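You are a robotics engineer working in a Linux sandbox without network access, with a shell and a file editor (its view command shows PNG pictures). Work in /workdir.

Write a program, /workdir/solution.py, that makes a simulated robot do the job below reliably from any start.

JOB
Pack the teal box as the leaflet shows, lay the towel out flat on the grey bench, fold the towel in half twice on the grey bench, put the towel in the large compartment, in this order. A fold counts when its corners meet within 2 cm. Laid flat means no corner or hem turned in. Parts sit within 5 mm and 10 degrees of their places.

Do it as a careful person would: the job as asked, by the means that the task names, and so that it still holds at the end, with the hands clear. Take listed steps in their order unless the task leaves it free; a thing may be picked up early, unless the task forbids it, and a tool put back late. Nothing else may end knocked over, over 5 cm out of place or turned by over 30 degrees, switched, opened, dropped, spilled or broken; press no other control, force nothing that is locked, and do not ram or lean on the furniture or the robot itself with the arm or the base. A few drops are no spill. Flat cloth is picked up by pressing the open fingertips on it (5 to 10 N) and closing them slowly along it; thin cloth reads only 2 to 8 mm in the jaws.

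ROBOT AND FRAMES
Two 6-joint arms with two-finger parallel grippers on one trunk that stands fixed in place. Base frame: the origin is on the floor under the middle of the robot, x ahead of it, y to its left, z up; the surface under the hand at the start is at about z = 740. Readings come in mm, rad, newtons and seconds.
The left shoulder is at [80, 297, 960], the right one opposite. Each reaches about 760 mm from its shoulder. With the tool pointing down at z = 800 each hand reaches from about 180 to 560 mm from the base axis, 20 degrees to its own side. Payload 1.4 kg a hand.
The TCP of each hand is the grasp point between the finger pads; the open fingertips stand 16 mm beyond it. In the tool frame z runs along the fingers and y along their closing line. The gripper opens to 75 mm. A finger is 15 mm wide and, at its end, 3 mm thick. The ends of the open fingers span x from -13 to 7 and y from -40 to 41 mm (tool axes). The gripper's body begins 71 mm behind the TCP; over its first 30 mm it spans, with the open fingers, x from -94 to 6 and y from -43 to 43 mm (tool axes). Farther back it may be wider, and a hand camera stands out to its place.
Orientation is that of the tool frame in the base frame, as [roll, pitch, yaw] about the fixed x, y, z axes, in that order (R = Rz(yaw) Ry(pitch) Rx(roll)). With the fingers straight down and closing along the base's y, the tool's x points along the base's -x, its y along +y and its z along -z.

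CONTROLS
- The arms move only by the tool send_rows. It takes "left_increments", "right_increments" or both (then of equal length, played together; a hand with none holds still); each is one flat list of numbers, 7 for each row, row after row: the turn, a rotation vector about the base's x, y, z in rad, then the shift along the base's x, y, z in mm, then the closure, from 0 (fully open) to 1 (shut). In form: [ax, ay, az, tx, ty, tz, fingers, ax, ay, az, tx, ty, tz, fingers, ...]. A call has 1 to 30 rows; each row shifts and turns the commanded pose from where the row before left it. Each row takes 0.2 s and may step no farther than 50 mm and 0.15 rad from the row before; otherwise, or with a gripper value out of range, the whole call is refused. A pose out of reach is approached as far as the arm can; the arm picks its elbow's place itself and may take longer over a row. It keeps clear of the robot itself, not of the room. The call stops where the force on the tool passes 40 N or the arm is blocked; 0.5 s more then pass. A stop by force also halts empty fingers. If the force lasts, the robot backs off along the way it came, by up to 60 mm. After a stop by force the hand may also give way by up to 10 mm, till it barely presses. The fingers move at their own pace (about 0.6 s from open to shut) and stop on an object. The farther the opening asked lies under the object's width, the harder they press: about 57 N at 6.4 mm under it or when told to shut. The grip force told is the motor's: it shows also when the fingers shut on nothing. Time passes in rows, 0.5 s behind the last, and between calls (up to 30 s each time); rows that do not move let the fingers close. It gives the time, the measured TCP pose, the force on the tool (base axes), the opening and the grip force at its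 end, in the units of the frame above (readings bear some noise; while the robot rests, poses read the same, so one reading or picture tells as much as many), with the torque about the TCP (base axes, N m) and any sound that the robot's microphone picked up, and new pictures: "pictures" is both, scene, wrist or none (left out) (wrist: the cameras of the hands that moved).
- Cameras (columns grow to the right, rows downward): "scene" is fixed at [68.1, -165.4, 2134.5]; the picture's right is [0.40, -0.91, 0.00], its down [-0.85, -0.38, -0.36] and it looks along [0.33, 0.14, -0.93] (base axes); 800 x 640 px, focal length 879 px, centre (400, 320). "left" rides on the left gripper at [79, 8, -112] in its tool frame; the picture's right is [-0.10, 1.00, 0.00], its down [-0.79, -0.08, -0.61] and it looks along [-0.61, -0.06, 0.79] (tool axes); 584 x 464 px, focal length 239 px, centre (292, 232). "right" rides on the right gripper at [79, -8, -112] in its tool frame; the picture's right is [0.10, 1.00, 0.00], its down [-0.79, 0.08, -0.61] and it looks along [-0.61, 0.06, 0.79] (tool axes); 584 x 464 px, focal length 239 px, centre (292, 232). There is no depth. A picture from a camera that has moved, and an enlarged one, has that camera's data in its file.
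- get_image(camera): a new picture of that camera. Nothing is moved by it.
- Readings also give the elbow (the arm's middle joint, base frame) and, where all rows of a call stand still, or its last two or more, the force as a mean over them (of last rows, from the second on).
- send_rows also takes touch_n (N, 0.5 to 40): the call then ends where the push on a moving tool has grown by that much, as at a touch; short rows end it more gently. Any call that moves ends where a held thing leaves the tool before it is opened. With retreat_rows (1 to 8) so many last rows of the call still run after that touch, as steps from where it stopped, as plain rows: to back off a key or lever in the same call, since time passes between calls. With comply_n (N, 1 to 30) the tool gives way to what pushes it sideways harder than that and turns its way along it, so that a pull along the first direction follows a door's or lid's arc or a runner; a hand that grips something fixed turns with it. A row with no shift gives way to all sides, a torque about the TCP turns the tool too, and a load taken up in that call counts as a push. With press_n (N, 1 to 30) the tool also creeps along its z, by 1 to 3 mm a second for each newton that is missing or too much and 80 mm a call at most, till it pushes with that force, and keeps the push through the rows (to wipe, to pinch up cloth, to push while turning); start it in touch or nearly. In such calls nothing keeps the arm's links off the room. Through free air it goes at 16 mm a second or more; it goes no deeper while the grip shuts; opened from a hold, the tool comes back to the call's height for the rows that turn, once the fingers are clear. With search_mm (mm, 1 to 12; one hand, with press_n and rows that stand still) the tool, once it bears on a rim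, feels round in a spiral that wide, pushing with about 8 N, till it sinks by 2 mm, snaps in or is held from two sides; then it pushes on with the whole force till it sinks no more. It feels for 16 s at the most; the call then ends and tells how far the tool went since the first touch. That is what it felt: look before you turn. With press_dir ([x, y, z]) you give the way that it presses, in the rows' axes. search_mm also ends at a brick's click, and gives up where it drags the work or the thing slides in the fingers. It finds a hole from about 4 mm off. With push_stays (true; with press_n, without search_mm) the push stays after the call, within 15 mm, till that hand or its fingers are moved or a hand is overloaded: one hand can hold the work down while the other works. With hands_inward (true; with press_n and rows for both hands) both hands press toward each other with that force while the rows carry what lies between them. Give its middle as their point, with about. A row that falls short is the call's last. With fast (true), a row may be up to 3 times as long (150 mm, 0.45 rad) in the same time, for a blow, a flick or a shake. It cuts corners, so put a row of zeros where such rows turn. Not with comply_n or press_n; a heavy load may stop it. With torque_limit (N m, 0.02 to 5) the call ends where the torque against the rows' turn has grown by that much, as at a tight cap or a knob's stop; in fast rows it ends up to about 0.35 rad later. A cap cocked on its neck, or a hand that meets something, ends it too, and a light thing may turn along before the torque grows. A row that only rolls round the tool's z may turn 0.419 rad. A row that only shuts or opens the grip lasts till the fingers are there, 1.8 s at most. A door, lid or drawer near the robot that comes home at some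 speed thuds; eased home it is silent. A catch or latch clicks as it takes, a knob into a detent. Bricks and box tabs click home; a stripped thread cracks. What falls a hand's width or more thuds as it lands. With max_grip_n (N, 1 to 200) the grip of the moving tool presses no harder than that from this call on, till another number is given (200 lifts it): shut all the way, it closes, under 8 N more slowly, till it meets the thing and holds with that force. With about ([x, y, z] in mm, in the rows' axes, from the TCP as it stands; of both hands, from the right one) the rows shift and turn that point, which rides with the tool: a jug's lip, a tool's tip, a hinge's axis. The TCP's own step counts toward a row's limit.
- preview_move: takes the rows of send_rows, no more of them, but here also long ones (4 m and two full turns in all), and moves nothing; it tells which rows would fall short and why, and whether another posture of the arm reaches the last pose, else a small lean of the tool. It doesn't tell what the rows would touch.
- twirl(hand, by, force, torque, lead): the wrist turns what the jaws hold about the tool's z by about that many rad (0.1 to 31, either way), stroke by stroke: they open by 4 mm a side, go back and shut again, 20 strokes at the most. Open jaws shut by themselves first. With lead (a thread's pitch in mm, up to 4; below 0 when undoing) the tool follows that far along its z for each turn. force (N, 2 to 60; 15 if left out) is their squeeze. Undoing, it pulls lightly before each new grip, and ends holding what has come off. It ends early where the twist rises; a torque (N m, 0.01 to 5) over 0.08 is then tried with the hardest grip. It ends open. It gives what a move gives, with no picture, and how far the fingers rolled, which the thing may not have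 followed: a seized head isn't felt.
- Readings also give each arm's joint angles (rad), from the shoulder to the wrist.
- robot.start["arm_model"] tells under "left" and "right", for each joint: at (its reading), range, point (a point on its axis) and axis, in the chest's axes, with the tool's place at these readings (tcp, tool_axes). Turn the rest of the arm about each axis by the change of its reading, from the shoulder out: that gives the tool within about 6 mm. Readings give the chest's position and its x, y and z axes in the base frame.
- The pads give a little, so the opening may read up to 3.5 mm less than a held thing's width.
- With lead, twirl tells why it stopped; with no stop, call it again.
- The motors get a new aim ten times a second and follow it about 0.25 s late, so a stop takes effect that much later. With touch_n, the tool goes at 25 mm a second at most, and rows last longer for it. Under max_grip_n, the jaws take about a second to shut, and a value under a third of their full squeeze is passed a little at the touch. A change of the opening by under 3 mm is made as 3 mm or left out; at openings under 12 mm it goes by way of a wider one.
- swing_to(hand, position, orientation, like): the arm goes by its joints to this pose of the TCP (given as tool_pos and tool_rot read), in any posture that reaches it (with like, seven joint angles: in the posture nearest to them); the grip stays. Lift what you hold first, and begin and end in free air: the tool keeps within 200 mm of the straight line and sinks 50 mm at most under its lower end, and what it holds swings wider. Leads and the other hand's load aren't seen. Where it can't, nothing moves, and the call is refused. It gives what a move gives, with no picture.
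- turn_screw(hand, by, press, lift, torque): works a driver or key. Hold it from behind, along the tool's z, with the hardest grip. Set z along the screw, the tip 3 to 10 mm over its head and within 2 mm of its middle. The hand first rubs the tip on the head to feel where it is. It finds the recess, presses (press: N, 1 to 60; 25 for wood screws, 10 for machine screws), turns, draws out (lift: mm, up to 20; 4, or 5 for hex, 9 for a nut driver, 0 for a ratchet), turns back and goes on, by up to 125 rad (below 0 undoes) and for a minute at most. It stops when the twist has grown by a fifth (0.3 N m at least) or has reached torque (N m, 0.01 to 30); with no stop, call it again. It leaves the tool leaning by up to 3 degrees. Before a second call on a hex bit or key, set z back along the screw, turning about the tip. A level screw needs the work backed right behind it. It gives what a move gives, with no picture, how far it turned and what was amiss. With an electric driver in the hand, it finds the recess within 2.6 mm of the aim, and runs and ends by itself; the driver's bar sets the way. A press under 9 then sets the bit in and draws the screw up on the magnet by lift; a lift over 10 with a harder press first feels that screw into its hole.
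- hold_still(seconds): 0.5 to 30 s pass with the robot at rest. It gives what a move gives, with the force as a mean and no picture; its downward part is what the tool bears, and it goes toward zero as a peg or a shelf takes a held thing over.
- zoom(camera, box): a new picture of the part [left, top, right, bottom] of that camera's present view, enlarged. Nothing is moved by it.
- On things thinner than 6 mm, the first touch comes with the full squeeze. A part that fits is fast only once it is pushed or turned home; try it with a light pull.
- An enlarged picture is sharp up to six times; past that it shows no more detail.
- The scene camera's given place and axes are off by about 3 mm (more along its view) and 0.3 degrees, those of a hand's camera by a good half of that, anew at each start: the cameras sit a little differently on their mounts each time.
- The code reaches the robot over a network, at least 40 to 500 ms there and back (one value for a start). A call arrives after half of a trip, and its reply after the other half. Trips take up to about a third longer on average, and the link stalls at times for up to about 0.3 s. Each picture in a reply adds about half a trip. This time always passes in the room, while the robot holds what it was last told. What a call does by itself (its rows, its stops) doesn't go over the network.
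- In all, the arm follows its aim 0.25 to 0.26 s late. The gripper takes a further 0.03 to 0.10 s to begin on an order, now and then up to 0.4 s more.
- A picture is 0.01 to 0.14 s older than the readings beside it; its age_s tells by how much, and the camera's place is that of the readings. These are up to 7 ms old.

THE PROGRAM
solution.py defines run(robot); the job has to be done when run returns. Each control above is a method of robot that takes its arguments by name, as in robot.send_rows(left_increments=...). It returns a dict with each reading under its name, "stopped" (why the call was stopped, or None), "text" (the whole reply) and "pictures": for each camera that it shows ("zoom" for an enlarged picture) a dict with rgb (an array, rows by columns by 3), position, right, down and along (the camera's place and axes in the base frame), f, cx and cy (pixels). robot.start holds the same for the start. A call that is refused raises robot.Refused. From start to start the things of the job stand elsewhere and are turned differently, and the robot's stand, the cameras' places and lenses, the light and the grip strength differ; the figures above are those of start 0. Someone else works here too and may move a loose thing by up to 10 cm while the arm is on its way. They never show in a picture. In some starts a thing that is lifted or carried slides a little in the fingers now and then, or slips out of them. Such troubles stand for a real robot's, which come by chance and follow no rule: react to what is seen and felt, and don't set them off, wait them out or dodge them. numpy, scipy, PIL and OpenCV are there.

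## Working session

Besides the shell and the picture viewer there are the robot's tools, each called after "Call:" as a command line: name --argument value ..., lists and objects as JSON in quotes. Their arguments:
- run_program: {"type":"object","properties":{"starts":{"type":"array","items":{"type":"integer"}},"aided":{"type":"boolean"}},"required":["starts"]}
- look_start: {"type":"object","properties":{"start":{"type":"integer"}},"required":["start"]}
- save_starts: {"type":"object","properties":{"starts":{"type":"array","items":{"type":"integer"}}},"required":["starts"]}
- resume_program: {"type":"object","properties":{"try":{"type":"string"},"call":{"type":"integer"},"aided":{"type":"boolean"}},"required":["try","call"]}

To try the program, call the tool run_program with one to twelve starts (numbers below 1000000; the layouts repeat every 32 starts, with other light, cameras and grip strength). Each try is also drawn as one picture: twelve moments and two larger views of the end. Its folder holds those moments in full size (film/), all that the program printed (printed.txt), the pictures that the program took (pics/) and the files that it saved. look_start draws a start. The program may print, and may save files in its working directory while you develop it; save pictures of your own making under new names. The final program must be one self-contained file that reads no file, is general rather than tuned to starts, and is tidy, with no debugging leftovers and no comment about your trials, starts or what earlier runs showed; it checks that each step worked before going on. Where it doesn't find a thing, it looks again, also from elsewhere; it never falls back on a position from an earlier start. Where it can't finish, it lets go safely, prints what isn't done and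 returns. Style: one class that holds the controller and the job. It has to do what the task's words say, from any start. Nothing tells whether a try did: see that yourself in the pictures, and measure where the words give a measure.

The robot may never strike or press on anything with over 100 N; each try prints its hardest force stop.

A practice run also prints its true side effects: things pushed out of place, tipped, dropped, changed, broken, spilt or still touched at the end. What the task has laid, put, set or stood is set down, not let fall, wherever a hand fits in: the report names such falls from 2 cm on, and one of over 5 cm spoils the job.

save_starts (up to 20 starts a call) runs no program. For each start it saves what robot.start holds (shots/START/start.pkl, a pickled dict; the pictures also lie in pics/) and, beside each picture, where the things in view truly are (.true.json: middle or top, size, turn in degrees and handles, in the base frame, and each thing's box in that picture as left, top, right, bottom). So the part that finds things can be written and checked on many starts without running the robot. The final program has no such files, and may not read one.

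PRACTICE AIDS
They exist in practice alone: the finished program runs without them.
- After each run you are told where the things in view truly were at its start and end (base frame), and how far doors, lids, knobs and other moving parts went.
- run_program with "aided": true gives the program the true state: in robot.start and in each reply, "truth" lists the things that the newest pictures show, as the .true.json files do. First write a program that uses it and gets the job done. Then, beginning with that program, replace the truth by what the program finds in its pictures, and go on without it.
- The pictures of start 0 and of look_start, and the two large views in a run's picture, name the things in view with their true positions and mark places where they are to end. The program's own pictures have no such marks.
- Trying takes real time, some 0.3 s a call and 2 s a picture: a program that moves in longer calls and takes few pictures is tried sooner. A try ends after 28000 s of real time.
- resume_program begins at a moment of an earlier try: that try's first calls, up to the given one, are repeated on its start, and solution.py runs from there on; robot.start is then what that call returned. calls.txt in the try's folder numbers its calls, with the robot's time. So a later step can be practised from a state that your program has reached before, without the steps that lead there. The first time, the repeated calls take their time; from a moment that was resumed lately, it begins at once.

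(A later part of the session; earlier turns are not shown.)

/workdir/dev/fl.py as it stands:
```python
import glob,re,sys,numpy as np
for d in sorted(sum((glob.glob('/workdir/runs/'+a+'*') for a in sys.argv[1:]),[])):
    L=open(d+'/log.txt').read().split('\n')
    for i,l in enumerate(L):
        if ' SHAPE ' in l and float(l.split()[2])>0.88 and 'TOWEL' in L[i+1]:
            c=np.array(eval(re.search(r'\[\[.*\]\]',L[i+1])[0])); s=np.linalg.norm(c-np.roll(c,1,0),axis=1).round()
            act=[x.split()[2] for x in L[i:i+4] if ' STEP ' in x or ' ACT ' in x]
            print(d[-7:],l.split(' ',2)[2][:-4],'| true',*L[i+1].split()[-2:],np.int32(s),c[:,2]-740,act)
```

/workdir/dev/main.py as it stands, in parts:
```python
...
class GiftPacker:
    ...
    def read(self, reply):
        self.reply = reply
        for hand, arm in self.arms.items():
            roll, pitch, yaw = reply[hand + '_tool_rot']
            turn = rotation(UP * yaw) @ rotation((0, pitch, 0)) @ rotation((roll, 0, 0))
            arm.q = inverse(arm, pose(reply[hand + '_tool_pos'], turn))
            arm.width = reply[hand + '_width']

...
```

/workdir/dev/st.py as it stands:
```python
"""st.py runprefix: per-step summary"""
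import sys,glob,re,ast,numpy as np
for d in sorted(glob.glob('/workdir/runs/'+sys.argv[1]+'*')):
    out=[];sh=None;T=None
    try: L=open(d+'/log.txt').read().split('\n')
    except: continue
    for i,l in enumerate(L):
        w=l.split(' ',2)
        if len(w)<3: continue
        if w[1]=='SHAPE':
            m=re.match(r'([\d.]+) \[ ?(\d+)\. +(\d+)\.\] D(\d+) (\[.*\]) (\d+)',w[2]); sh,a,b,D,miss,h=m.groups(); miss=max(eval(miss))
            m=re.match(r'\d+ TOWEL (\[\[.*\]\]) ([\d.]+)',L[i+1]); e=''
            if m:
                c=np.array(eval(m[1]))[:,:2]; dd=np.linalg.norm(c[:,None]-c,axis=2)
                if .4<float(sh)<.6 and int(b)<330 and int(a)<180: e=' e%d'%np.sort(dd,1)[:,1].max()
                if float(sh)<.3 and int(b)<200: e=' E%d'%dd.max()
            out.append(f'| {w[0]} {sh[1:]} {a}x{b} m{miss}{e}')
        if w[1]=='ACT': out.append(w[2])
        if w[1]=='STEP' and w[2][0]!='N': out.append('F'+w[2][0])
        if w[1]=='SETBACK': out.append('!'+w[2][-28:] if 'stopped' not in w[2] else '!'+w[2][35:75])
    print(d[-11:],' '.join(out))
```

Call:
run_program --starts '[33,41,42,53,62,56]' --aided true

```text
start 33: the program ran to its end; ended at 1592 s after 669 calls; force stops 0; side effects: none; picture: runs/065_start33/film.png
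truly, at the start (base frame, mm): foam inlay middle [609.0, 97.0, 750.0], turned -83.0 degrees; orange lotion bottle middle [320.0, 7.0, 772.0], turned -13.0 degrees; blue lotion bottle middle [515.0, 74.0, 772.0], turned -130.0 degrees; green lotion bottle middle [488.0, 141.0, 772.0], turned 9.0 degrees; red lotion bottle middle [395.0, 98.0, 772.0], turned 72.0 degrees; purple wrapped soap middle [434.0, 173.0, 762.0], turned -12.0 degrees; pink wrapped soap middle [322.0, 151.0, 762.0], turned 94.0 degrees; cream wrapped soap middle [367.0, 170.0, 762.0], turned -87.0 degrees; towel middle [447.0, -83.0, 762.0], its own corners [[423.0, -15.0, 775.0], [490.0, -77.0, 742.0], [474.0, -8.0, 743.0], [332.0, -158.0, 743.0]], 24% lying open; grey bench top [645.0, -280.0, 740.0], turned -90.0 degrees; large compartment top [442.0, 330.0, 744.0], turned -90.0 degrees; white mailer right inner wall middle [360.0, 571.0, 741.0], turned to 0.0 degrees (shut 90.0, open 0.0); white mailer right wall top middle [360.0, 605.0, 741.0], turned to 0.0 degrees (shut 90.0, open 0.0); white mailer right outer wall middle [360.0, 640.0, 741.0], turned to -0.0 degrees (shut 90.0, open 0.0); white mailer right front ear middle [273.0, 650.0, 741.0], turned to -0.0 degrees (shut 90.0, open 0.0); pink sample box middle [495.0, 555.0, 748.0], turned 0.0 degrees
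truly, at the end (base frame, mm): foam inlay middle [591.0, 328.0, 754.0], turned -90.0 degrees; orange lotion bottle middle [614.0, 399.0, 776.0], turned -12.0 degrees; blue lotion bottle middle [613.0, 351.0, 776.0], turned -144.0 degrees; green lotion bottle middle [613.0, 305.0, 776.0], turned 42.0 degrees; red lotion bottle middle [612.0, 257.0, 776.0], turned 103.0 degrees; purple wrapped soap middle [568.0, 390.0, 766.0], turned 89.0 degrees; pink wrapped soap middle [570.0, 328.0, 766.0], turned 89.0 degrees; cream wrapped soap middle [569.0, 266.0, 766.0], turned -90.0 degrees; towel middle [439.0, 337.0, 757.0], its own corners [[370.0, 266.0, 764.0], [368.0, 279.0, 765.0], [363.0, 269.0, 747.0], [367.0, 270.0, 757.0]], 25% lying open; grey bench top [645.0, -280.0, 740.0], turned -90.0 degrees; large compartment top [442.0, 328.0, 744.0], turned -90.0 degrees; white mailer right inner wall middle [360.0, 571.0, 741.0], turned to 0.0 degrees (shut 90.0, open 0.0); white mailer right back ear middle [446.0, 650.0, 741.0], turned to 0.0 degrees (shut 90.0, open 0.0); pink sample box middle [495.0, 555.0, 748.0], turned 0.0 degrees
truly, parts that move: white mailer right inner wall turns from 90 (shut) to 0 (open) degrees: 0 at the start, 0 to 0 on the way, 0 at the end; white mailer right wall top turns from 90 (shut) to 0 (open) degrees: 0 at the start, 0 to 0 on the way, 0 at the end; white mailer right outer wall turns from 90 (shut) to 0 (open) degrees: -0 at the start, -0 to -0 on the way, -0 at the end; white mailer right front ear turns from 90 (shut) to 0 (open) degrees: -0 at the start, -0 to -0 on the way, -0 at the end; white mailer front wall turns from 90 (shut) to 0 (open) degrees: 0 at the start, 0 to 0 on the way, 0 at the end; white mailer right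 back ear turns from 90 (shut) to 0 (open) degrees: 0 at the start, 0 to 0 on the way, 0 at the end; white mailer right lid wing turns from 90 (shut) to 0 (open) degrees: 0 at the start, 0 to 0 on the way, 0 at the end
the fingers did not catch the towel
the fingers caught two layers
Done: the box is packed and the folded towel lies in it.

start 41: the program ran to its end; ended at 1368 s after 583 calls; force stops 0; side effects: none; picture: runs/065_start41/film.png
truly, at the start (base frame, mm): foam inlay middle [567.0, 250.0, 750.0], turned 93.0 degrees; orange lotion bottle middle [211.0, 177.0, 772.0], turned -168.0 degrees; blue lotion bottle middle [391.0, 236.0, 772.0], turned 172.0 degrees; green lotion bottle middle [228.0, 296.0, 772.0], turned 165.0 degrees; red lotion bottle middle [457.0, 306.0, 772.0], turned 162.0 degrees; purple wrapped soap middle [458.0, 247.0, 762.0], turned 152.0 degrees; pink wrapped soap middle [388.0, 326.0, 762.0], turned 102.0 degrees; cream wrapped soap middle [265.0, 230.0, 762.0], turned -44.0 degrees; towel middle [378.0, 57.0, 762.0], its own corners [[363.0, 133.0, 766.0], [423.0, 67.0, 743.0], [405.0, 134.0, 743.0], [283.0, -56.0, 744.0]], 27% lying open; grey bench top [545.0, -130.0, 740.0], turned -90.0 degrees; large compartment top [342.0, 480.0, 744.0], turned -90.0 degrees; teal box middle [390.0, 480.0, 758.0], turned -90.0 degrees; yellow t-shirt middle [447.0, -340.0, 762.0], its own corners (two of the hem, then the upper outer ends) [[397.0, -363.0, 743.0], [451.0, -334.0, 742.0], [480.0, -402.0, 741.0], [403.0, -225.0, 741.0]], the middle of its top edge [492.0, -305.0, 742.0], 22% lying open
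truly, at the end (base frame, mm): foam inlay middle [489.0, 478.0, 754.0], turned -90.0 degrees; orange lotion bottle middle [512.0, 549.0, 776.0], turned 13.0 degrees; blue lotion bottle middle [512.0, 500.0, 776.0], turned -157.0 degrees; green lotion bottle middle [512.0, 453.0, 776.0], turned -103.0 degrees; red lotion bottle middle [512.0, 408.0, 776.0], turned -150.0 degrees; purple wrapped soap middle [466.0, 540.0, 766.0], turned 90.0 degrees; pink wrapped soap middle [467.0, 478.0, 766.0], turned 90.0 degrees; cream wrapped soap middle [469.0, 415.0, 766.0], turned -90.0 degrees; towel middle [341.0, 479.0, 757.0], its own corners [[258.0, 424.0, 769.0], [268.0, 404.0, 761.0], [276.0, 407.0, 753.0], [274.0, 406.0, 748.0]], 28% lying open; grey bench top [545.0, -130.0, 740.0], turned -90.0 degrees; large compartment top [341.0, 479.0, 744.0], turned -90.0 degrees; white mailer right inner wall middle [260.0, 721.0, 741.0], turned to 0.0 degrees (shut 90.0, open 0.0); white mailer right wall top middle [260.0, 755.0, 741.0], turned to 0.0 degrees (shut 90.0, open 0.0); white mailer right outer wall middle [260.0, 790.0, 741.0], turned to -0.0 degrees (shut 90.0, open 0.0); pink sample box middle [395.0, 705.0, 748.0], turned 0.0 degrees; teal box middle [389.0, 479.0, 758.0], turned -90.0 degrees
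truly, parts that move: white mailer right inner wall turns from 90 (shut) to 0 (open) degrees: 0 at the start, 0 to 0 on the way, 0 at the end; white mailer right wall top turns from 90 (shut) to 0 (open) degrees: 0 at the start, 0 to 0 on the way, 0 at the end; white mailer right front ear turns from 90 (shut) to 0 (open) degrees: -0 at the start, -0 to -0 on the way, -0 at the end; white mailer right outer wall turns from 90 (shut) to 0 (open) degrees: -0 at the start, -0 to -0 on the way, -0 at the end; white mailer right lid wing turns from 90 (shut) to 0 (open) degrees: 0 at the start, 0 to 0 on the way, 0 at the end; white mailer right back ear turns from 90 (shut) to 0 (open) degrees: 0 at the start, 0 to 0 on the way, 0 at the end
the cream is not where it was
the fingers caught two layers
the fingers caught two layers
the fingers caught two layers
the fingers caught two layers
Done: the box is packed and the folded towel lies in it.

start 42: the program ran to its end; ended at 931 s after 398 calls; force stops 0; side effects: none; picture: runs/065_start42/film.png
truly, at the start (base frame, mm): foam inlay middle [608.0, 109.0, 750.0], turned -85.0 degrees; orange lotion bottle middle [286.0, 119.0, 772.0], turned 96.0 degrees; blue lotion bottle middle [499.0, 126.0, 772.0], turned 149.0 degrees; green lotion bottle middle [507.0, 190.0, 772.0], turned -75.0 degrees; red lotion bottle middle [379.0, 154.0, 772.0], turned 104.0 degrees; purple wrapped soap middle [397.0, 223.0, 762.0], turned 15.0 degrees; pink wrapped soap middle [454.0, 223.0, 762.0], turned -89.0 degrees; cream wrapped soap middle [283.0, 234.0, 762.0], turned -105.0 degrees; towel middle [439.0, -82.0, 763.0], its own corners [[418.0, -6.0, 746.0], [476.0, -68.0, 742.0], [474.0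, -2.0, 743.0], [334.0, -174.0, 743.0]], 24% lying open; grey bench top [595.0, -230.0, 740.0], turned -90.0 degrees; large compartment top [392.0, 380.0, 744.0], turned -90.0 degrees; teal box middle [440.0, 380.0, 758.0], turned -90.0 degrees; pink sample box middle [445.0, 605.0, 748.0], turned 0.0 degrees; white mailer right inner wall middle [310.0, 621.0, 741.0], turned to 0.0 degrees (shut 90.0, open 0.0)
truly, at the end (base frame, mm): foam inlay middle [540.0, 377.0, 754.0], turned -90.0 degrees; orange lotion bottle middle [561.0, 446.0, 776.0], turned -146.0 degrees; blue lotion bottle middle [561.0, 400.0, 776.0], turned 165.0 degrees; green lotion bottle middle [560.0, 352.0, 776.0], turned -45.0 degrees; red lotion bottle middle [560.0, 306.0, 776.0], turned 91.0 degrees; purple wrapped soap middle [397.0, 223.0, 762.0], turned 15.0 degrees; pink wrapped soap middle [520.0, 376.0, 766.0], turned -91.0 degrees; cream wrapped soap middle [518.0, 313.0, 766.0], turned -90.0 degrees; towel middle [439.0, -82.0, 763.0], its own corners [[418.0, -6.0, 746.0], [476.0, -68.0, 742.0], [474.0, -2.0, 743.0], [334.0, -174.0, 743.0]], 24% lying open; grey bench top [595.0, -230.0, 740.0], turned -90.0 degrees; large compartment top [392.0, 378.0, 744.0], turned -90.0 degrees; pink sample box middle [445.0, 605.0, 748.0], turned 0.0 degrees; teal box middle [440.0, 378.0, 758.0], turned -90.0 degrees; yellow t-shirt middle [497.0, -440.0, 762.0], its own corners (two of the hem, then the upper outer ends) [[447.0, -463.0, 743.0], [501.0, -434.0, 742.0], [530.0, -502.0, 741.0], [453.0, -325.0, 741.0]], the middle of its top edge [543.0, -405.0, 742.0], 22% lying open
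truly, parts that move: white mailer right inner wall turns from 90 (shut) to 0 (open) degrees: 0 at the start, 0 to 0 on the way, 0 at the end; white mailer right back ear turns from 90 (shut) to 0 (open) degrees: 0 at the start, 0 to 0 on the way, 0 at the end; white mailer right lid wing turns from 90 (shut) to 0 (open) degrees: 0 at the start, 0 to 0 on the way, 0 at the end; white mailer right wall top turns from 90 (shut) to 0 (open) degrees: 0 at the start, 0 to 0 on the way, 0 at the end; white mailer right outer wall turns from 90 (shut) to 0 (open) degrees: -0 at the start, -0 to -0 on the way, -0 at the end; white mailer right front ear turns from 90 (shut) to 0 (open) degrees: -0 at the start, -0 to -0 on the way, -0 at the end; white mailer front wall turns from 90 (shut) to 0 (open) degrees: 0 at the start, 0 to 0 on the way, 0 at the end
the purple is not where it was
the purple is not where it was
the purple is not where it was
the purple is not where it was
the purple is not where it was
the purple is not where it was
the purple is not where it was
the purple is not where it was
the purple is not where it was
the purple is not where it was
the purple is not where it was
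the purple is not where it was
the purple is not where it was
the purple is not where it was
the purple is not where it was
the purple is not where it was
the purple is not where it was
the purple is not where it was
the purple is not where it was
the purple is not where it was
the purple is not where it was
Not done: packing the box, folding and stowing the towel, the last check of the box (the purple is not in its place).

start 53: the program ran to its end; ended at 904 s after 439 calls; force stops 0; side effects: none; picture: runs/065_start53/film.png
truly, at the start (base frame, mm): foam inlay middle [596.0, -48.0, 750.0], turned -99.0 degrees; orange lotion bottle middle [462.0, 114.0, 772.0], turned -37.0 degrees; blue lotion bottle middle [470.0, 12.0, 772.0], turned -63.0 degrees; green lotion bottle middle [695.0, 63.0, 772.0], turned -159.0 degrees; red lotion bottle middle [272.0, -31.0, 772.0], turned 56.0 degrees; purple wrapped soap middle [384.0, 108.0, 762.0], turned 39.0 degrees; pink wrapped soap middle [408.0, 29.0, 762.0], turned -109.0 degrees; cream wrapped soap middle [301.0, 128.0, 762.0], turned -78.0 degrees; towel middle [428.0, -143.0, 762.0], its own corners [[413.0, -67.0, 766.0], [473.0, -133.0, 743.0], [455.0, -66.0, 743.0], [333.0, -256.0, 744.0]], 27% lying open; large compartment top [392.0, 280.0, 744.0], turned -90.0 degrees; white mailer right inner wall middle [310.0, 521.0, 741.0], turned to 0.0 degrees (shut 90.0, open 0.0); white mailer right wall top middle [310.0, 555.0, 741.0], turned to 0.0 degrees (shut 90.0, open 0.0); white mailer right outer wall middle [310.0, 590.0, 741.0], turned to -0.0 degrees (shut 90.0, open 0.0); white mailer right front ear middle [223.0, 600.0, 741.0], turned to -0.0 degrees (shut 90.0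, open 0.0); pink sample box middle [445.0, 505.0, 748.0], turned 0.0 degrees; white mailer right back ear middle [397.0, 600.0, 741.0], turned to 0.0 degrees (shut 90.0, open 0.0)
truly, at the end (base frame, mm): foam inlay middle [532.0, 275.0, 754.0], turned -91.0 degrees; orange lotion bottle middle [556.0, 345.0, 776.0], turned -68.0 degrees; blue lotion bottle middle [554.0, 298.0, 776.0], turned 12.0 degrees; green lotion bottle middle [552.0, 251.0, 776.0], turned -144.0 degrees; red lotion bottle middle [554.0, 203.0, 776.0], turned 83.0 degrees; purple wrapped soap middle [511.0, 338.0, 766.0], turned 88.0 degrees; pink wrapped soap middle [511.0, 277.0, 766.0], turned -90.0 degrees; cream wrapped soap middle [509.0, 214.0, 766.0], turned -91.0 degrees; towel middle [386.0, 281.0, 757.0], its own corners [[321.0, 209.0, 763.0], [312.0, 221.0, 765.0], [304.0, 215.0, 747.0], [315.0, 216.0, 753.0]], 26% lying open; grey bench top [595.0, -330.0, 740.0], turned -90.0 degrees; large compartment top [384.0, 276.0, 744.0], turned -91.0 degrees; white mailer right front ear middle [223.0, 600.0, 741.0], turned to -0.0 degrees (shut 90.0, open 0.0); white mailer front wall middle [222.0, 710.0, 741.0], turned to 0.0 degrees (shut 90.0, open 0.0); white mailer right outer wall middle [310.0, 590.0, 741.0], turned to -0.0 degrees (shut 90.0, open 0.0); white mailer right wall top middle [310.0, 555.0, 741.0], turned to 0.0 degrees (shut 90.0, open 0.0); white mailer right inner wall middle [310.0, 521.0, 741.0], turned to 0.0 degrees (shut 90.0, open 0.0)
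truly, parts that move: white mailer right inner wall turns from 90 (shut) to 0 (open) degrees: 0 at the start, 0 to 0 on the way, 0 at the end; white mailer right wall top turns from 90 (shut) to 0 (open) degrees: 0 at the start, 0 to 0 on the way, 0 at the end; white mailer right outer wall turns from 90 (shut) to 0 (open) degrees: -0 at the start, -0 to -0 on the way, -0 at the end; white mailer right front ear turns from 90 (shut) to 0 (open) degrees: -0 at the start, -0 to -0 on the way, -0 at the end; white mailer right back ear turns from 90 (shut) to 0 (open) degrees: 0 at the start, 0 to 0 on the way, 0 at the end; white mailer front wall turns from 90 (shut) to 0 (open) degrees: 0 at the start, 0 to 0 on the way, 0 at the end; white mailer right lid wing turns from 90 (shut) to 0 (open) degrees: 0 at the start, 0 to 0 on the way, 0 at the end
Done: the box is packed and the folded towel lies in it.

start 62: the program ran to its end; ended at 16228 s after 5815 calls; force stops 0; side effects: none; picture: runs/065_start62/film.png
truly, at the start (base frame, mm): foam inlay middle [498.0, 170.0, 750.0], turned -88.0 degrees; orange lotion bottle middle [176.0, 182.0, 772.0], turned -73.0 degrees; blue lotion bottle middle [398.0, 187.0, 772.0], turned -164.0 degrees; green lotion bottle middle [369.0, 237.0, 772.0], turned 70.0 degrees; red lotion bottle middle [312.0, 273.0, 772.0], turned -176.0 degrees; purple wrapped soap middle [304.0, 175.0, 762.0], turned -91.0 degrees; pink wrapped soap middle [237.0, 261.0, 762.0], turned 90.0 degrees; cream wrapped soap middle [174.0, 242.0, 762.0], turned -158.0 degrees; towel middle [290.0, -27.0, 762.0], its own corners [[270.0, 46.0, 762.0], [332.0, -18.0, 742.0], [307.0, 50.0, 743.0], [195.0, -127.0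, 743.0]], 24% lying open; grey bench top [495.0, -180.0, 740.0], turned -90.0 degrees; large compartment top [292.0, 430.0, 744.0], turned -90.0 degrees; yellow t-shirt middle [397.0, -390.0, 762.0], its own corners (two of the hem, then the upper outer ends) [[346.0, -413.0, 743.0], [401.0, -384.0, 742.0], [429.0, -452.0, 741.0], [353.0, -275.0, 741.0]], the middle of its top edge [442.0, -355.0, 742.0], 22% lying open; teal box middle [340.0, 430.0, 758.0], turned -90.0 degrees; gift box leaflet middle [682.0, 336.0, 873.0], turned -97.0 degrees; pink sample box middle [345.0, 655.0, 748.0], turned 0.0 degrees; white mailer right inner wall middle [210.0, 671.0, 741.0], turned to 0.0 degrees (shut 90.0, open 0.0)
truly, at the end (base frame, mm): foam inlay middle [440.0, 429.0, 754.0], turned -90.0 degrees; orange lotion bottle middle [462.0, 498.0, 776.0], turned 62.0 degrees; blue lotion bottle middle [460.0, 452.0, 776.0], turned -151.0 degrees; green lotion bottle middle [462.0, 406.0, 776.0], turned 85.0 degrees; red lotion bottle middle [461.0, 359.0, 776.0], turned -160.0 degrees; purple wrapped soap middle [417.0, 492.0, 766.0], turned -90.0 degrees; pink wrapped soap middle [418.0, 431.0, 766.0], turned 90.0 degrees; cream wrapped soap middle [418.0, 367.0, 766.0], turned 90.0 degrees; towel middle [388.0, 66.0, 757.0], its own corners [[400.0, 60.0, 743.0], [350.0, 242.0, 744.0], [307.0, -24.0, 743.0], [387.0, -32.0, 743.0]], 36% lying open; grey bench top [495.0, -180.0, 740.0], turned -90.0 degrees; large compartment top [291.0, 429.0, 744.0], turned -90.0 degrees; white mailer right inner wall middle [210.0, 671.0, 741.0], turned to 0.0 degrees (shut 90.0, open 0.0); white mailer right wall top middle [210.0, 705.0, 741.0], turned to 0.0 degrees (shut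 90.0, open 0.0); white mailer right outer wall middle [210.0, 740.0, 741.0], turned to -0.0 degrees (shut 90.0, open 0.0); pink sample box middle [345.0, 655.0, 748.0], turned 0.0 degrees; white mailer right back ear middle [297.0, 750.0, 741.0], turned to 0.0 degrees (shut 90.0, open 0.0)
truly, parts that move: white mailer right inner wall turns from 90 (shut) to 0 (open) degrees: 0 at the start, 0 to 0 on the way, 0 at the end; white mailer right wall top turns from 90 (shut) to 0 (open) degrees: 0 at the start, 0 to 0 on the way, 0 at the end; white mailer right outer wall turns from 90 (shut) to 0 (open) degrees: -0 at the start, -0 to -0 on the way, -0 at the end; white mailer right front ear turns from 90 (shut) to 0 (open) degrees: -0 at the start, -0 to -0 on the way, -0 at the end; white mailer right back ear turns from 90 (shut) to 0 (open) degrees: 0 at the start, 0 to 0 on the way, 0 at the end; white mailer right lid wing turns from 90 (shut) to 0 (open) degrees: 0 at the start, 0 to 0 on the way, 0 at the end
the fingers caught two layers
the fingers caught two layers
the fingers caught two layers
the fingers caught two layers
the fingers caught two layers
the fingers caught two layers
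the fingers caught two layers
the fingers did not catch the towel
the fingers caught two layers
the fingers caught two layers
the fingers did not catch the towel
the fingers did not catch the towel
the fingers did not catch the towel
the fingers caught two layers
the fingers caught two layers
the left hand does not reach the towel there
the fingers caught two layers
the fingers caught two layers
the fingers caught two layers
the fingers did not catch the towel
the fingers did not catch the towel
the fingers did not catch the towel
the fingers did not catch the towel
the fingers caught two layers
the fingers did not catch the towel
the fingers did not catch the towel
the towel slipped out of the fingers
the fingers caught two layers
the arm was stopped: stopped in row 6 (right hand): the held thing left the tool; the commanded pose is now the measured one
the fingers caught two layers
the fingers did not catch the towel
the fingers caught two layers
the fingers caught two layers
the arm does not reach that far
the corners of the second fold do not meet
the fingers caught two layers
the fingers caught two layers
the fingers caught two layers
the fingers caught two layers
the fingers caught two layers
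the fingers did not catch the towel
Not done: folding and stowing the towel, the last check of the box (the towel does not lie folded in the box).

start 56: the program ran to its end; ended at 1213 s after 490 calls; force stops 0; side effects: none; picture: runs/065_start56/film.png
truly, at the start (base frame, mm): foam inlay middle [587.0, 208.0, 750.0], turned -90.0 degrees; orange lotion bottle middle [318.0, 242.0, 772.0], turned 87.0 degrees; blue lotion bottle middle [267.0, 188.0, 772.0], turned -22.0 degrees; green lotion bottle middle [671.0, 121.0, 772.0], turned 160.0 degrees; red lotion bottle middle [410.0, 231.0, 772.0], turned 21.0 degrees; purple wrapped soap middle [511.0, 189.0, 762.0], turned -93.0 degrees; pink wrapped soap middle [467.0, 261.0, 762.0], turned 60.0 degrees; cream wrapped soap middle [418.0, 177.0, 762.0], turned 12.0 degrees; towel middle [418.0, 5.0, 762.0], its own corners [[404.0, 78.0, 753.0], [457.0, 10.0, 742.0], [456.0, 79.0, 743.0], [303.0, -84.0, 743.0]], 24% lying open; grey bench top [595.0, -180.0, 740.0], turned -90.0 degrees; large compartment top [392.0, 430.0, 744.0], turned -90.0 degrees; teal box middle [440.0, 430.0, 758.0], turned -90.0 degrees
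truly, at the end (base frame, mm): foam inlay middle [539.0, 425.0, 754.0], turned -90.0 degrees; orange lotion bottle middle [560.0, 495.0, 776.0], turned 160.0 degrees; blue lotion bottle middle [560.0, 448.0, 776.0], turned 36.0 degrees; green lotion bottle middle [560.0, 401.0, 776.0], turned 175.0 degrees; red lotion bottle middle [559.0, 354.0, 776.0], turned 81.0 degrees; purple wrapped soap middle [517.0, 487.0, 766.0], turned -90.0 degrees; pink wrapped soap middle [518.0, 426.0, 766.0], turned 89.0 degrees; cream wrapped soap middle [518.0, 363.0, 766.0], turned 89.0 degrees; towel middle [387.0, 428.0, 756.0], its own corners [[309.0, 373.0, 765.0], [312.0, 358.0, 765.0], [314.0, 360.0, 753.0], [311.0, 363.0, 747.0]], 26% lying open; grey bench top [595.0, -180.0, 740.0], turned -90.0 degrees; large compartment top [391.0, 428.0, 744.0], turned -90.0 degrees; white mailer right front ear middle [223.0, 750.0, 741.0], turned to -0.0 degrees (shut 90.0, open 0.0); white mailer right inner wall middle [310.0, 671.0, 741.0], turned to 0.0 degrees (shut 90.0, open 0.0); white mailer right wall top middle [310.0, 705.0, 741.0], turned to 0.0 degrees (shut 90.0, open 0.0); white mailer right outer wall middle [310.0, 740.0, 741.0], turned to -0.0 degrees (shut 90.0, open 0.0); white mailer right back ear middle [396.0, 750.0, 741.0], turned to 0.0 degrees (shut 90.0, open 0.0)
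truly, parts that move: white mailer right front ear turns from 90 (shut) to 0 (open) degrees: -0 at the start, -0 to -0 on the way, -0 at the end; white mailer right inner wall turns from 90 (shut) to 0 (open) degrees: 0 at the start, 0 to 0 on the way, 0 at the end; white mailer right wall top turns from 90 (shut) to 0 (open) degrees: 0 at the start, 0 to 0 on the way, 0 at the end; white mailer right outer wall turns from 90 (shut) to 0 (open) degrees: -0 at the start, -0 to -0 on the way, -0 at the end; white mailer right back ear turns from 90 (shut) to 0 (open) degrees: 0 at the start, 0 to 0 on the way, 0 at the end; white mailer right lid wing turns from 90 (shut) to 0 (open) degrees: 0 at the start, 0 to 0 on the way, 0 at the end; white mailer front wall turns from 90 (shut) to 0 (open) degrees: 0 at the start, 0 to 0 on the way, 0 at the end
the fingers caught two layers
Done: the box is packed and the folded towel lies in it.
```

```bash
cd /workdir; python dev/fe.py 065 | cut -c1-170
```

```text
065_start33 1431 F1 n-f L (-2,-15) R (2,0) 3.6 3.2 hang  0.48 [148. 303.] D332 [6, 7, 7, 6]
            1494 F2 E15 (-2,9) (1,-6) (0,-2) (0,-1) [21 22 13  3] 7.9 75.74 33.5 hang  0.23 [144. 152.] D210 [4, 4, 13, 13]
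            1534 ST E13 (1,8) (3,-5) (0,-1) (-4,-2) [25 24 17  7] 8.6 70.11 42.59 hang  0.24 [151. 153.] D204 [10, 3, 11, 11]
065_start41 1207 F1 n-f L (0,-7) R (1,5) 5.7 2.5 hang  0.48 [149. 299.] D329 [7, 7, 3, 6]
            1265 F2 E18 (-7,10) (-2,-7) (5,0) (4,-2) [24 16  9  3] 7.2 72.81 37.82 hang  0.24 [150. 156.] D210 [5, 9, 9, 6]
            1308 ST E24 (-11,13) (-1,-6) (7,-3) (5,-4) [29 21 13  8] 7.8 71.85 41.01 hang  0.24 [152. 155.] D210 [9, 9, 7, 7]
065_start53 748 F1 n-f L (7,-7) R (9,5) 3.7 3.4 hang  0.49 [152. 298.] D332 [3, 6, 6, 3]
            806 F2 E15 (-3,5) (6,-6) (3,1) (-5,0) [21 20  9  3] 7.1 74.16 36.77 hang  0.24 [150. 154.] D211 [8, 7, 7, 8]
            847 ST E18 (-1,5) (8,-6) (2,0) (-9,0) [25 23 13  7] 8.5 72.02 42.89 hang  0.25 [149. 157.] D207 [5, 7, 7, 6]
065_start56 1041 F1 n-f L (0,-11) R (5,-2) 3.8 5.3 hang  0.49 [148. 301.] D330 [4, 4, 3, 3]
            1104 F2 E14 (1,7) (0,-6) (2,-2) (-2,0) [22 21  9  3] 6.1 72.41 36.4 hang  0.24 [145. 156.] D208 [5, 5, 4, 4]
            1149 ST E15 (-2,9) (0,-5) (2,-3) (0,0) [25 25 13  7] 7.6 68.16 40.85 hang  0.23 [145. 151.] D206 [5, 6, 6, 4]
065_start62 12314 F1 n-f L (-4,-5) R (3,2) 3.6 3.6 hang  0.48 [148. 302.] D337 [8, 2, 1, 8]
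            12393 F2 E21 (-6,4) (-2,-14) (5,5) (2,3) [29 19  8  3] 6.6 74.76 37.74 of the second fold do not meet hang  0.24 [143. 160.] D207 [9, 7, 7, 9]
```

```bash
cd /workdir && python dev/st.py 065_start62 | sed 's/ !he fingers caught two layers/!2/g; s/ !gers did not catch the towel/!0/g' | tr '|' '\n' | awk '{printf "%s %s %s %s|", $2,$3,$4,$5}' | cut -c1-5500; echo; python dev/fl.py 065_start62 | head -30; grep -h "MARGIN\|OUTER" runs/065*/log.txt | tr '\n' ';'; ls -l --time-style=full-iso runs/065_start*/printed.txt | awk '{print $7,$9}'
```

```text
   |.18 139x212 m82 draw|.24 173x205 m70 draw|.37 163x330 m78 draw|.53 237x284 m90 draw|.38 140x386 m78 diag|.55 289x294 m177 tri!2|.55 279x308 m173 tri!2|.56 269x316 m163 draw|.29 115x325 m68 draw|.32 172x283 m95 draw|.41 152x327 m54 e163|.50 188x361 m92 diag|.47 213x400 m137 tri!2|.46 200x393 m129 tri!2|.46 202x392 m129 draw|.50 256x258 m102 draw|.47 185x364 m94 diag|.48 211x395 m139 tri|.87 292x293 m46 open1|.89 278x303 m24 open1p|.90 292x297 m22 open-1|.96 298x302 m26 open-1|.96 297x302 m23 open1p|.83 277x297 m17 draw|.28 133x278 m61 draw|.43 163x343 m86 draw|.37 150x329 m71 draw|.39 142x383 m89 diag|.32 152x397 m102 diag|.47 203x414 m151 tri!2|.46 195x403 m136 tri!2|.46 193x397 m132 draw|.40 144x346 m69 draw|.48 164x394 m71 diag|.42 180x415 m126 diag|.39 174x412 m123 draw|.38 143x366 m93 diag|.30 146x403 m99 diag|.54 264x302 m164 tri|.90 297x304 m45 open1|.89 278x304 m12 open1|.87 274x309 m18 open-1|.88 273x300 m11 open-1|.86 280x298 m17 open1|.90 281x305 m20 draw|.37 174x329 m119 draw|.42 165x320 m50 e166|.46 186x345 m94 draw|.36 143x335 m65 draw|.47 189x369 m134 diag|.48 276x296 m191 tri!2|.47 205x387 m133 tri!0|.46 206x373 m127 draw|.50 202x328 m97 draw|.52 191x377 m96 diag|.45 208x396 m135 tri!2|.44 199x383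 m124 tri!2|.45 205x383 m128 draw|.35 128x317 m57 draw|.41 161x360 m63 draw|.44 197x311 m80 draw|.51 200x357 m91 diag|.48 262x317 m180 tri|.88 274x305 m19 open-1!0|.86 271x296 m13 open1|.90 278x305 m13 open-1!0|.89 279x298 m11 open-1!0|.88 277x298 m18 open1|.92 292x306 m25 draw|.33 209x237 m105 draw|.34 137x329 m43 draw|.53 182x350 m57 draw|.42 172x366 m96 diag|.47 213x392 m137 tri!2|.46 277x290 m190 tri|.91 296x296 m32 open-1p|.92 296x297 m23 open1|.87 274x304 m22 open-1|.92 295x301 m33 open-1|.95 296x302 m29 open1p|.83 272x301 m15 draw|.37 182x274 m81 draw|.43 153x380 m59 diag|.47 193x410 m136 tri!2|.47 193x415 m137 tri|.48 207x414 m144 draw|.27 105x331 m39 draw|.31 145x320 m61 draw|.26 94x352 m40 draw|.38 153x397 m115 diag|.42 185x411 m141 diag|.42 176x418 m131 draw|.35 138x335 m76 draw|.28 125x332 m81 draw|.40 135x345 m60 draw|.43 163x406 m100 diag|.48 199x417 m143 tri|.47 197x407 m139 tri!2|.47 200x395 m129 draw|.25 132x319 m99 draw|.41 150x373 m88 diag|.44 175x404 m120 diag|.52 208x408 m141 tri!2|.51 203x404 m133 tri!2|.52 204x412 m135 draw|.33 164x311 m89 draw|.37 132x379 m77 diag|.45 188x413 m127 diag|.46 195x406 m143 tri|.84 274x305 m25 open-1!0|.84 267x296 m14 open1|.87 271x303 m12 open-1|.85 265x296 m9 open-1!0|.85 265x296 m9 open1|.87 271x301 m12 draw|.29 132x298 m60 draw|.43 164x342 m74 draw|.26 112x321 m63 draw|.36 155x369 m118 diag|.48 204x368 m128 draw|.25 119x273 m48 draw|.40 132x409 m95 diag|.50 204x424 m146 tri|.93 287x300 m13 open-1!0|.95 297x300 m16 open1|.91 295x300 m29 open-1p!0|.88 288x302 m26 open-1p|.94 299x302 m16 open1|.92 297x298 m17 draw|.46 218x278 m90 draw|.37 153x333 m73 draw|.35 168x272 m86 draw|.33 137x359 m85 draw|.44 200x289 m87 draw|.43 175x373 m96 diag|.45 209x404 m138 tri|.43 200x383 m133 tri|.46 205x395 m140 draw|.32 159x252 m76 draw|.31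 123x321 m41 draw|.44 161x350 m68 draw|.57 236x334 m140 diag|.44 211x399 m138 tri!2|.44 215x370 m132 tri|.46 205x391 m136 draw|.32 195x245 m93 draw|.44 182x368 m143 diag|.37 115x405 m69 diag!0|.40 144x375 m78 draw!0|.40 143x369 m66 draw|.38 160x315 m90 draw|.31 144x299 m70 draw|.36 142x315 m68 draw|.45 212x324 m126 draw|.30 143x268 m58 draw|.40 163x327 m61 draw|.43 174x352 m89 draw|.34 128x380 m78 diag|.45 189x405 m136 tri!2|.45 187x396 m131 tri|.91 296x301 m37 open-1p|.18 141x169 m35 E131|.10 118x136 m65 E163|.34 175x275 m86 draw|.33 133x380 m82 diag|.37 156x401 m127 diag|.37 156x411 m118 draw|.22 97x323 m39 draw|.32 139x359 m91 diag|.45 188x410 m136 diag|.48 194x418 m138 tri!2|.47 190x407 m132 tri|.47 204x407 m137 draw|.33 196x225 m87 draw|.34 168x303 m85 draw|.39 200x279 m95 draw|.30 105x374 m59 diag|.45 194x420 m144 tri!0|.44 190x399 m141 tri!2|.45 191x403 m141 draw|.35 149x348 m84 draw|.43 225x332 m128 diag|.50 243x320 m148 tri!2|.49 251x321 m156 tri|.75 283x293 m59 open1|.77 287x293 m52 open1p|.77 288x293 m52 open-1p|.94 295x299 m10 F0|.48 148x302 m8 e6|.24 143x160 m9 E21|.14 125x140 m45 E208|.08 77x153 m41 E141|.15 117x175 m43 E137|.33 185x231 m82 draw|.36 172x280 m65 draw|.32 166x211 m38 draw|.41 161x352 m108 draw|.51 186x327 m59 draw|.51 178x385 m102 diag|.46 211x397 m134 tri|.88 286x299 m36 open-1p|.80 270x295 m25 open1p|.84 287x299 m43 open-1p|.82 292x296 m29 open-1|.90 299x300 m37 open1|.90 278x306 m16 draw|.35 204x223 m82 draw|.50 164x393 m85 diag|.44 205x391 m133 tri|.45 194x387 m128 tri!2|.45 195x386 m129 draw|.27 117x308 m58 draw|.32 200x270 m118 draw|.28 128x246 m33 draw|.29 104x365 m54 diag|.43 193x394 m139 tri!2|.43 190x379 m123 tri!2|.43 193x373 m120 draw|.27 124x287 m50 draw|.27 109x325 m48 draw|.34 184x254 m82 draw|.49 165x363 m73 draw|.46 167x345 m69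 draw|.39 143x381 m97 diag|.42 192x392 m137 tri!2|.43 195x382 m130 tri|.47 200x394 m135 draw|.35 218x236 m100 draw|.40 155x358 m66 draw|.39 179x290 m94 draw|.52 190x393 m115 diag|.46 209x397 m139 tri!2|.44 204x386 m126 tri!0|.44 192x372 m122 draw|.34 187x238 m93 draw|.33 140x309 m63 draw|.24 130x245 m43 draw|.30 137x229 m22 draw|.28 135x306 m92 draw|.29 118x317 m57 draw|.44 147x377 m60 diag|.37 170x393 m129 diag|.52 210x411 m138 tri|.93 297x297 m29 open-1p|.93 295x299 m21 open1|.90 290x300 m15 open-1|.97 298x302 m20 open-1|.96 298x303 m30 open1p|.87 282x303 m30 draw|.35 157x307 m66 draw|

start62 0.89 [278. 303.] D397 [24, 24, 7, 9] | true 0.89 760.0 [259 295 237 288] [3 3 3 6] ['None', 'open1p']
start62 0.90 [292. 297.] D402 [6, 22, 22, 13] | true 0.94 752.0 [282 298 289 281] [ 3  3  6 12] ['None', 'open-1']
start62 0.96 [298. 302.] D417 [10, 26, 26, 10] | true 1.0 748.0 [290 289 297 300] [3 3 3 3] ['None', 'open-1']
start62 0.96 [297. 302.] D413 [7, 23, 23, 7] | true 1.0 748.0 [294 291 294 299] [3 3 3 3] ['None', 'open1p']
start62 0.90 [297. 304.] D414 [45, 12, 12, 45] | true 0.91 760.0 [295 292 212 287] [ 4  3 12  3] ['None', 'open1']
start62 0.89 [278. 304.] D394 [11, 12, 12, 10] | true 0.91 760.0 [234 290 248 291] [3 3 6 3] ['None', 'open1']
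start62 0.90 [281. 305.] D402 [20, 15, 15, 20] | true 0.92 763.0 [265 293 228 289] [3 3 4 3] ['None', 'draw']
start62 0.90 [278. 305.] D397 [13, 13, 12, 7] | true 0.93 758.0 [254 285 258 296] [3 5 3 3] ['None', 'open-1']
start62 0.89 [279. 298.] D395 [7, 9, 11, 11] | true 0.91 759.0 [246 291 259 286] [3 5 3 3] ['None', 'open-1']
start62 0.92 [292. 306.] D407 [16, 25, 25, 4] | true 0.94 765.0 [293 283 260 293] [3 5 3 3] ['None', 'draw']
start62 0.91 [296. 296.] D406 [10, 10, 32, 32] | true 0.94 761.0 [278 295 293 235] [ 3  3  3 10] ['None', 'open-1p']
start62 0.92 [296. 297.] D403 [7, 13, 23, 23] | true 0.94 761.0 [299 289 286 243] [3 3 3 3] ['None', 'open1']
start62 0.92 [295. 301.] D406 [7, 33, 33, 12] | true 0.96 763.0 [298 297 279 279] [3 3 6 3] ['None', 'open-1']
start62 0.95 [296. 302.] D411 [7, 29, 29, 8] | true 0.99 749.0 [298 293 284 296] [3 3 4 3] ['None', 'open1p']
start62 0.93 [287. 300.] D401 [13, 13, 6, 13] | true 0.96 756.0 [284 297 283 286] [ 3 12  8  3] ['None', 'open-1']
start62 0.95 [297. 300.] D400 [10, 16, 16, 15] | true 0.98 750.0 [290 276 293 296] [3 3 4 3] ['None', 'open1']
start62 0.91 [295. 300.] D398 [14, 29, 29, 10] | true 0.94 770.0 [294 293 256 290] [3 3 7 4] ['None', 'open-1p']
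start62 0.94 [299. 302.] D417 [15, 16, 16, 15] | true 0.97 753.0 [293 283 288 296] [6 8 3 4] ['None', 'open1']
start62 0.92 [297. 298.] D402 [17, 17, 16, 8] | true 0.95 768.0 [295 293 264 289] [3 8 4 4] ['None', 'draw']
start62 0.91 [296. 301.] D417 [36, 37, 37, 36] | true 0.95 762.0 [280 292 284 233] [6 3 6 3] ['None', 'open-1p']
start62 0.94 [295. 299.] D411 [10, 10, 8, 10] | true 0.97 749.0 [289 297 290 289] [3 3 3 3] ['0']
start62 0.90 [299. 300.] D410 [12, 6, 37, 37] | true 0.92 763.0 [290 213 297 296] [3 3 3 3] ['None', 'open1']
start62 0.90 [278. 306.] D403 [16, 16, 10, 7] | true 0.91 769.0 [298 270 287 258] [3 6 3 3] ['None', 'draw']
start62 0.93 [297. 297.] D405 [6, 16, 29, 29] | true 0.95 761.0 [243 278 292 292] [3 9 4 3] ['None', 'open-1p']
start62 0.93 [295. 299.] D406 [9, 21, 21, 8] | true 0.96 751.0 [280 296 291 286] [3 6 3 5] ['None', 'open1']
start62 0.90 [290. 300.] D396 [14, 15, 15, 11] | true 0.93 768.0 [263 285 290 294] [3 9 3 5] ['None', 'open-1']
start62 0.97 [298. 302.] D412 [8, 20, 20, 8] | true 0.99 751.0 [295 298 294 286] [3 4 3 4] ['None', 'open-1']
start62 0.96 [298. 303.] D413 [11, 30, 30, 11] | true 1.0 749.0 [293 297 294 285] [3 3 4 5] ['None', 'open1p']
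1486 MARGIN left [ 0 11] 11.0;1486 MARGIN right [0 0] 0.0;1525 OUTER -0.72 3.13;1528 MARGIN right [ 0 15] 15.0;1585 MARGIN left [ 6 12] 13.0;1258 MARGIN left [0 7] 7.0;1258 MARGIN right [6 7] 7.28;1298 OUTER -10.71 6.06;1302 MARGIN right [ 0 17] 17.0;1361 MARGIN left [ 0 20] 20.0;798 MARGIN left [7 5] 7.81;798 MARGIN right [9 2] 9.06;838 OUTER 0.41 8.08;841 MARGIN right [ 5 12] 12.0;897 MARGIN left [10 10] 11.4;1095 MARGIN left [0 8] 8.0;1095 MARGIN right [4 0] 4.0;1138 OUTER 0.88 4.6;1142 MARGIN right [ 4 15] 15.0;1205 MARGIN left [ 0 15] 15.0;12372 MARGIN left [0 4] 4.0;12372 MARGIN right [3 1] 3.0;12429 OUTER -6.59 20.29;12433 MARGIN right [ 0 20] 20.0;04:11:47.259852986 runs/065_start33/printed.txt
04:05:31.775835036 runs/065_start41/printed.txt
03:49:51.381836516 runs/065_start42/printed.txt
03:52:27.844161423 runs/065_start53/printed.txt
04:01:09.367822491 runs/065_start56/printed.txt
09:24:59.715358784 runs/065_start62/printed.txt
```

```bash
cd /workdir && sed -n 88,116p src/g_pack.py; grep -n "purple" runs/065_start42/log.txt | cut -c1-220 | sed -n '1,3p;22,40p'; ls runs/065_start42/ov | tail -3
```

```text
    def pick(self, thing, move):
        arm, grasp, width, meant = move.arm, move.grasp, move.width, thing.pose
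        arm.opening = min(width + SPARE + 6 * (thing is self.inlay) + 30 * abs(move.skew[2]), OPEN)
        target = nudged(thing.pose, move.skew) @ grasp
        lift = lift_of(target)
        self.travel({arm.hand: shifted(target, lift)})
        resting = np.abs(thing.pose[2, :3]).max() > 0.995
        doubt = spread(0.3, 3, 3, 0.5) if resting else spread(4, 4, 3, 3)
        for share in (0.38, 0.0):
            _, shares = self.look(arm, {thing.name: doubt}, learn=share > 0)
            if shares.get(thing.name, 0) < 0.3 + share / 3 or np.linalg.norm(gap(thing.pose, meant)[3:]) > 9:
                thing.pose = None
                raise Setback(f'the {thing.name} is not where it was')
            target = shifted(nudged(thing.pose, move.skew) @ grasp, share * lift)
            self.approach(arm, target, 4.0 if share else 2.5, back=0.2 * lift)
        self.set_fingers({arm.hand: 0}, 3, max_grip_n=GRIP_FORCE[thing.kind])
        self.note('grip', arm.width, self.reply[arm.hand + '_gripper_force'])  #dbg
        if not -5 < arm.width - width < 4:
            self.tries[thing.name, move.skew[2]] += 1
            raise Setback(f'the fingers did not get hold of the {thing.name}')
        # The pads centre the thing between them and turn it square to them.
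        error = gap(np.linalg.inv(self.tool(arm)) @ target, pose())
        seat = nudged(pose(), error * (0, 1, 0, 1, 0, 1)) @ np.linalg.inv(grasp)
        arm.held = Record(thing=thing, pose=seat, expected=seat, width=arm.width, doubt=JUST_GRIPPED,
                          home=self.tool(arm) @ seat, first=seat)
        self.look(arm)
        arm.held.expected, arm.held.doubt = arm.held.pose, CARRIED
        self.glide(arm, shifted(self.tool(arm), lift), 10)

24:8 find purple 0.61
25:8 track purple 158 0.94 [410.9 183.2 752. ] [-0.4  0.3  0. ]
29:21 look left [  1.7   5.1   0.2   5.8 -12.6  -1.4] {'box': (308, 0.68), 'inlay': (312, 0.91), 'red': (114, 1.0), 'green': (60, 0.97), 'blue': (113, 1.0), 'orange': (127, 0.3), 'cream': (129, 0.7), 'pink': (163, 0.85),
151:219 look left [-0.2  0.2 -0.1 -0.1 -2.   0.7] {'box': (156, 1.0), 'inlay': (234, 1.0), 'red': (73, 0.84), 'green': (120, 0.99), 'blue': (94, 0.99), 'pink': (133, 1.0), 'purple': (70, 0.07)}
173:227 track purple 100 0.12 [524.3 431.4 766. ] [-0.2 -0.5  0. ]
174:227 track purple 154 0.97 [410.9 183.  752. ] [ 0.1 -0.3  0. ]
177:235 look left [ 0.  -0.1  0.  -0.3 -0.5  1.8] {'box': (129, 0.61), 'inlay': (165, 1.0), 'red': (64, 0.92), 'green': (125, 1.0), 'blue': (115, 1.0), 'pink': (133, 1.0), 'purple': (33, 0.14)}
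179:240 look left [-0.  -0.   0.  -0.3 -0.5  1.7] {'box': (106, 0.79), 'inlay': (122, 1.0), 'red': (64, 0.89), 'green': (120, 0.98), 'blue': (113, 0.99), 'pink': (134, 1.0), 'purple': (36, 0.08)}
183:246 look left [-0.1 -0.  -0.1 -0.5 -0.4  1.8] {'box': (95, 0.88), 'inlay': (80, 1.0), 'red': (62, 0.91), 'blue': (115, 0.99), 'pink': (131, 0.97), 'purple': (51, 0.07)}
220:274 track purple 100 0.12 [524.5 430.9 766. ] [-0.  -0.5  0. ]
221:274 track purple 154 0.97 [410.9 183.1 752. ] [-0.1  0.   0. ]
226:285 look left [ 0.3 -0.1  0.3  0.2 -0.7  0.8] {'box': (54, 0.63), 'inlay': (12, 1.0), 'red': (22, 1.0), 'blue': (117, 1.0), 'pink': (89, 1.0), 'purple': (15, 0.0)}
230:289 look left [ 0.2 -0.2  0.3  0.3 -0.8  0.3] {'box': (40, 0.82), 'inlay': (4, 1.0), 'red': (8, 1.0), 'pink': (118, 1.0), 'purple': (26, 0.0)}
269:322 track purple 100 0.11 [524.3 431.  766. ] [-0.1 -0.4  0. ]
270:322 track purple 154 0.98 [410.8 183.3 752. ] [-0.1  0.2  0. ]
273:332 look left [ 0.2 -0.2 -0.   0.5  0.1  0.1] {'orange': (122, 1.0), 'pink': (30, 0.84), 'purple': (121, 0.16)}
275:336 look left [ 0.1 -0.1 -0.   0.5 -0.   0.1] {'orange': (120, 0.99), 'purple': (109, 0.14)}
279:342 look left [-0.1 -0.1 -0.   0.6 -0.6  0.1] {'cream': (10, 0.1), 'purple': (80, 0.25)}
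342:406 track purple 101 0.16 [524.6 430.8 766. ] [ 0.1 -0.2  0. ]
343:406 track purple 154 0.97 [410.8 183.4 752. ] [-0.1  0.1  0. ]
346:411 look left [-0.1 -0.2  0.1 -1.1 -0.9  0.6] {'box': (212, 0.74), 'inlay': (37, 1.0), 'cream': (162, 0.9), 'pink': (153, 0.88), 'purple': (150, 0.18)}
348:416 look left [ 0.  -0.1 -0.  -1.3 -0.9  0.9] {'box': (126, 0.72), 'inlay': (62, 1.0), 'blue': (23, 1.0), 'orange': (63, 0.98), 'cream': (162, 0.99), 'pink': (55, 0.41), 'purple': (163, 0.24)}
0878.9.jpg
0898.9.jpg
0919.1.jpg
```

```bash
cd /workdir && grep -n "SHAPE 0.96 \[298. 302.\]\|SHAPE 0.89 \[278. 303\|SHAPE 0.96 \[297. 302.\]\|SHAPE 0.89 \[278. 304" -A1 runs/065_start62/log.txt | cut -c1-160; python - <<'EOF'
import cv2,glob,re,numpy as np
L=open('/workdir/runs/065_start62/log.txt').read().split('\n')
ts=[float(l.split()[0]) for l in L if re.search(r'SHAPE (0.96 \[298. 302.\]|0.89 \[278. 303|0.96 \[297. 302.\]|0.89 \[278. 304)',l)]
fs=glob.glob('/workdir/runs/065_start62/ov/*t.jpg'); T=lambda f: float(f.split('/')[-1][:-5])
ims=[cv2.resize(cv2.imread(min(fs,key=lambda f:abs(T(f)-t))),(500,320)) for t in ts[:4]]
sc=cv2.imread('/workdir/shots/30/pics/'+[f for f in __import__('os').listdir('/workdir/shots/30/pics') if 'scene' in f and f.endswith('png')][0])
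cv2.imwrite('/workdir/dev/t.jpg',np.hstack([sc,np.vstack([np.hstack(ims[:2]),np.hstack(ims[2:4])])]))
EOF
```

```text
766:1773 SHAPE 0.89 [278. 303.] D397 [24, 24, 7, 9] 199
767-1773 TOWEL [[520, -153, 743], [502, 141, 743], [265, 144, 743], [261, -144, 746]] 0.89 760.0
--
791:1900 SHAPE 0.96 [298. 302.] D417 [10, 26, 26, 10] 203
792-1900 TOWEL [[561, -140, 743], [549, 149, 743], [252, 142, 743], [271, -157, 743]] 1.0 748.0
--
806:1974 SHAPE 0.96 [297. 302.] D413 [7, 23, 23, 7] 204
807-1974 TOWEL [[561, -135, 743], [547, 156, 743], [253, 146, 743], [268, -153, 743]] 1.0 748.0
--
1021:3082 SHAPE 0.89 [278. 304.] D394 [11, 12, 12, 10] 202
1022-3082 TOWEL [[502, -136, 743], [512, 154, 743], [264, 152, 746], [268, -139, 743]] 0.91 760.0
```

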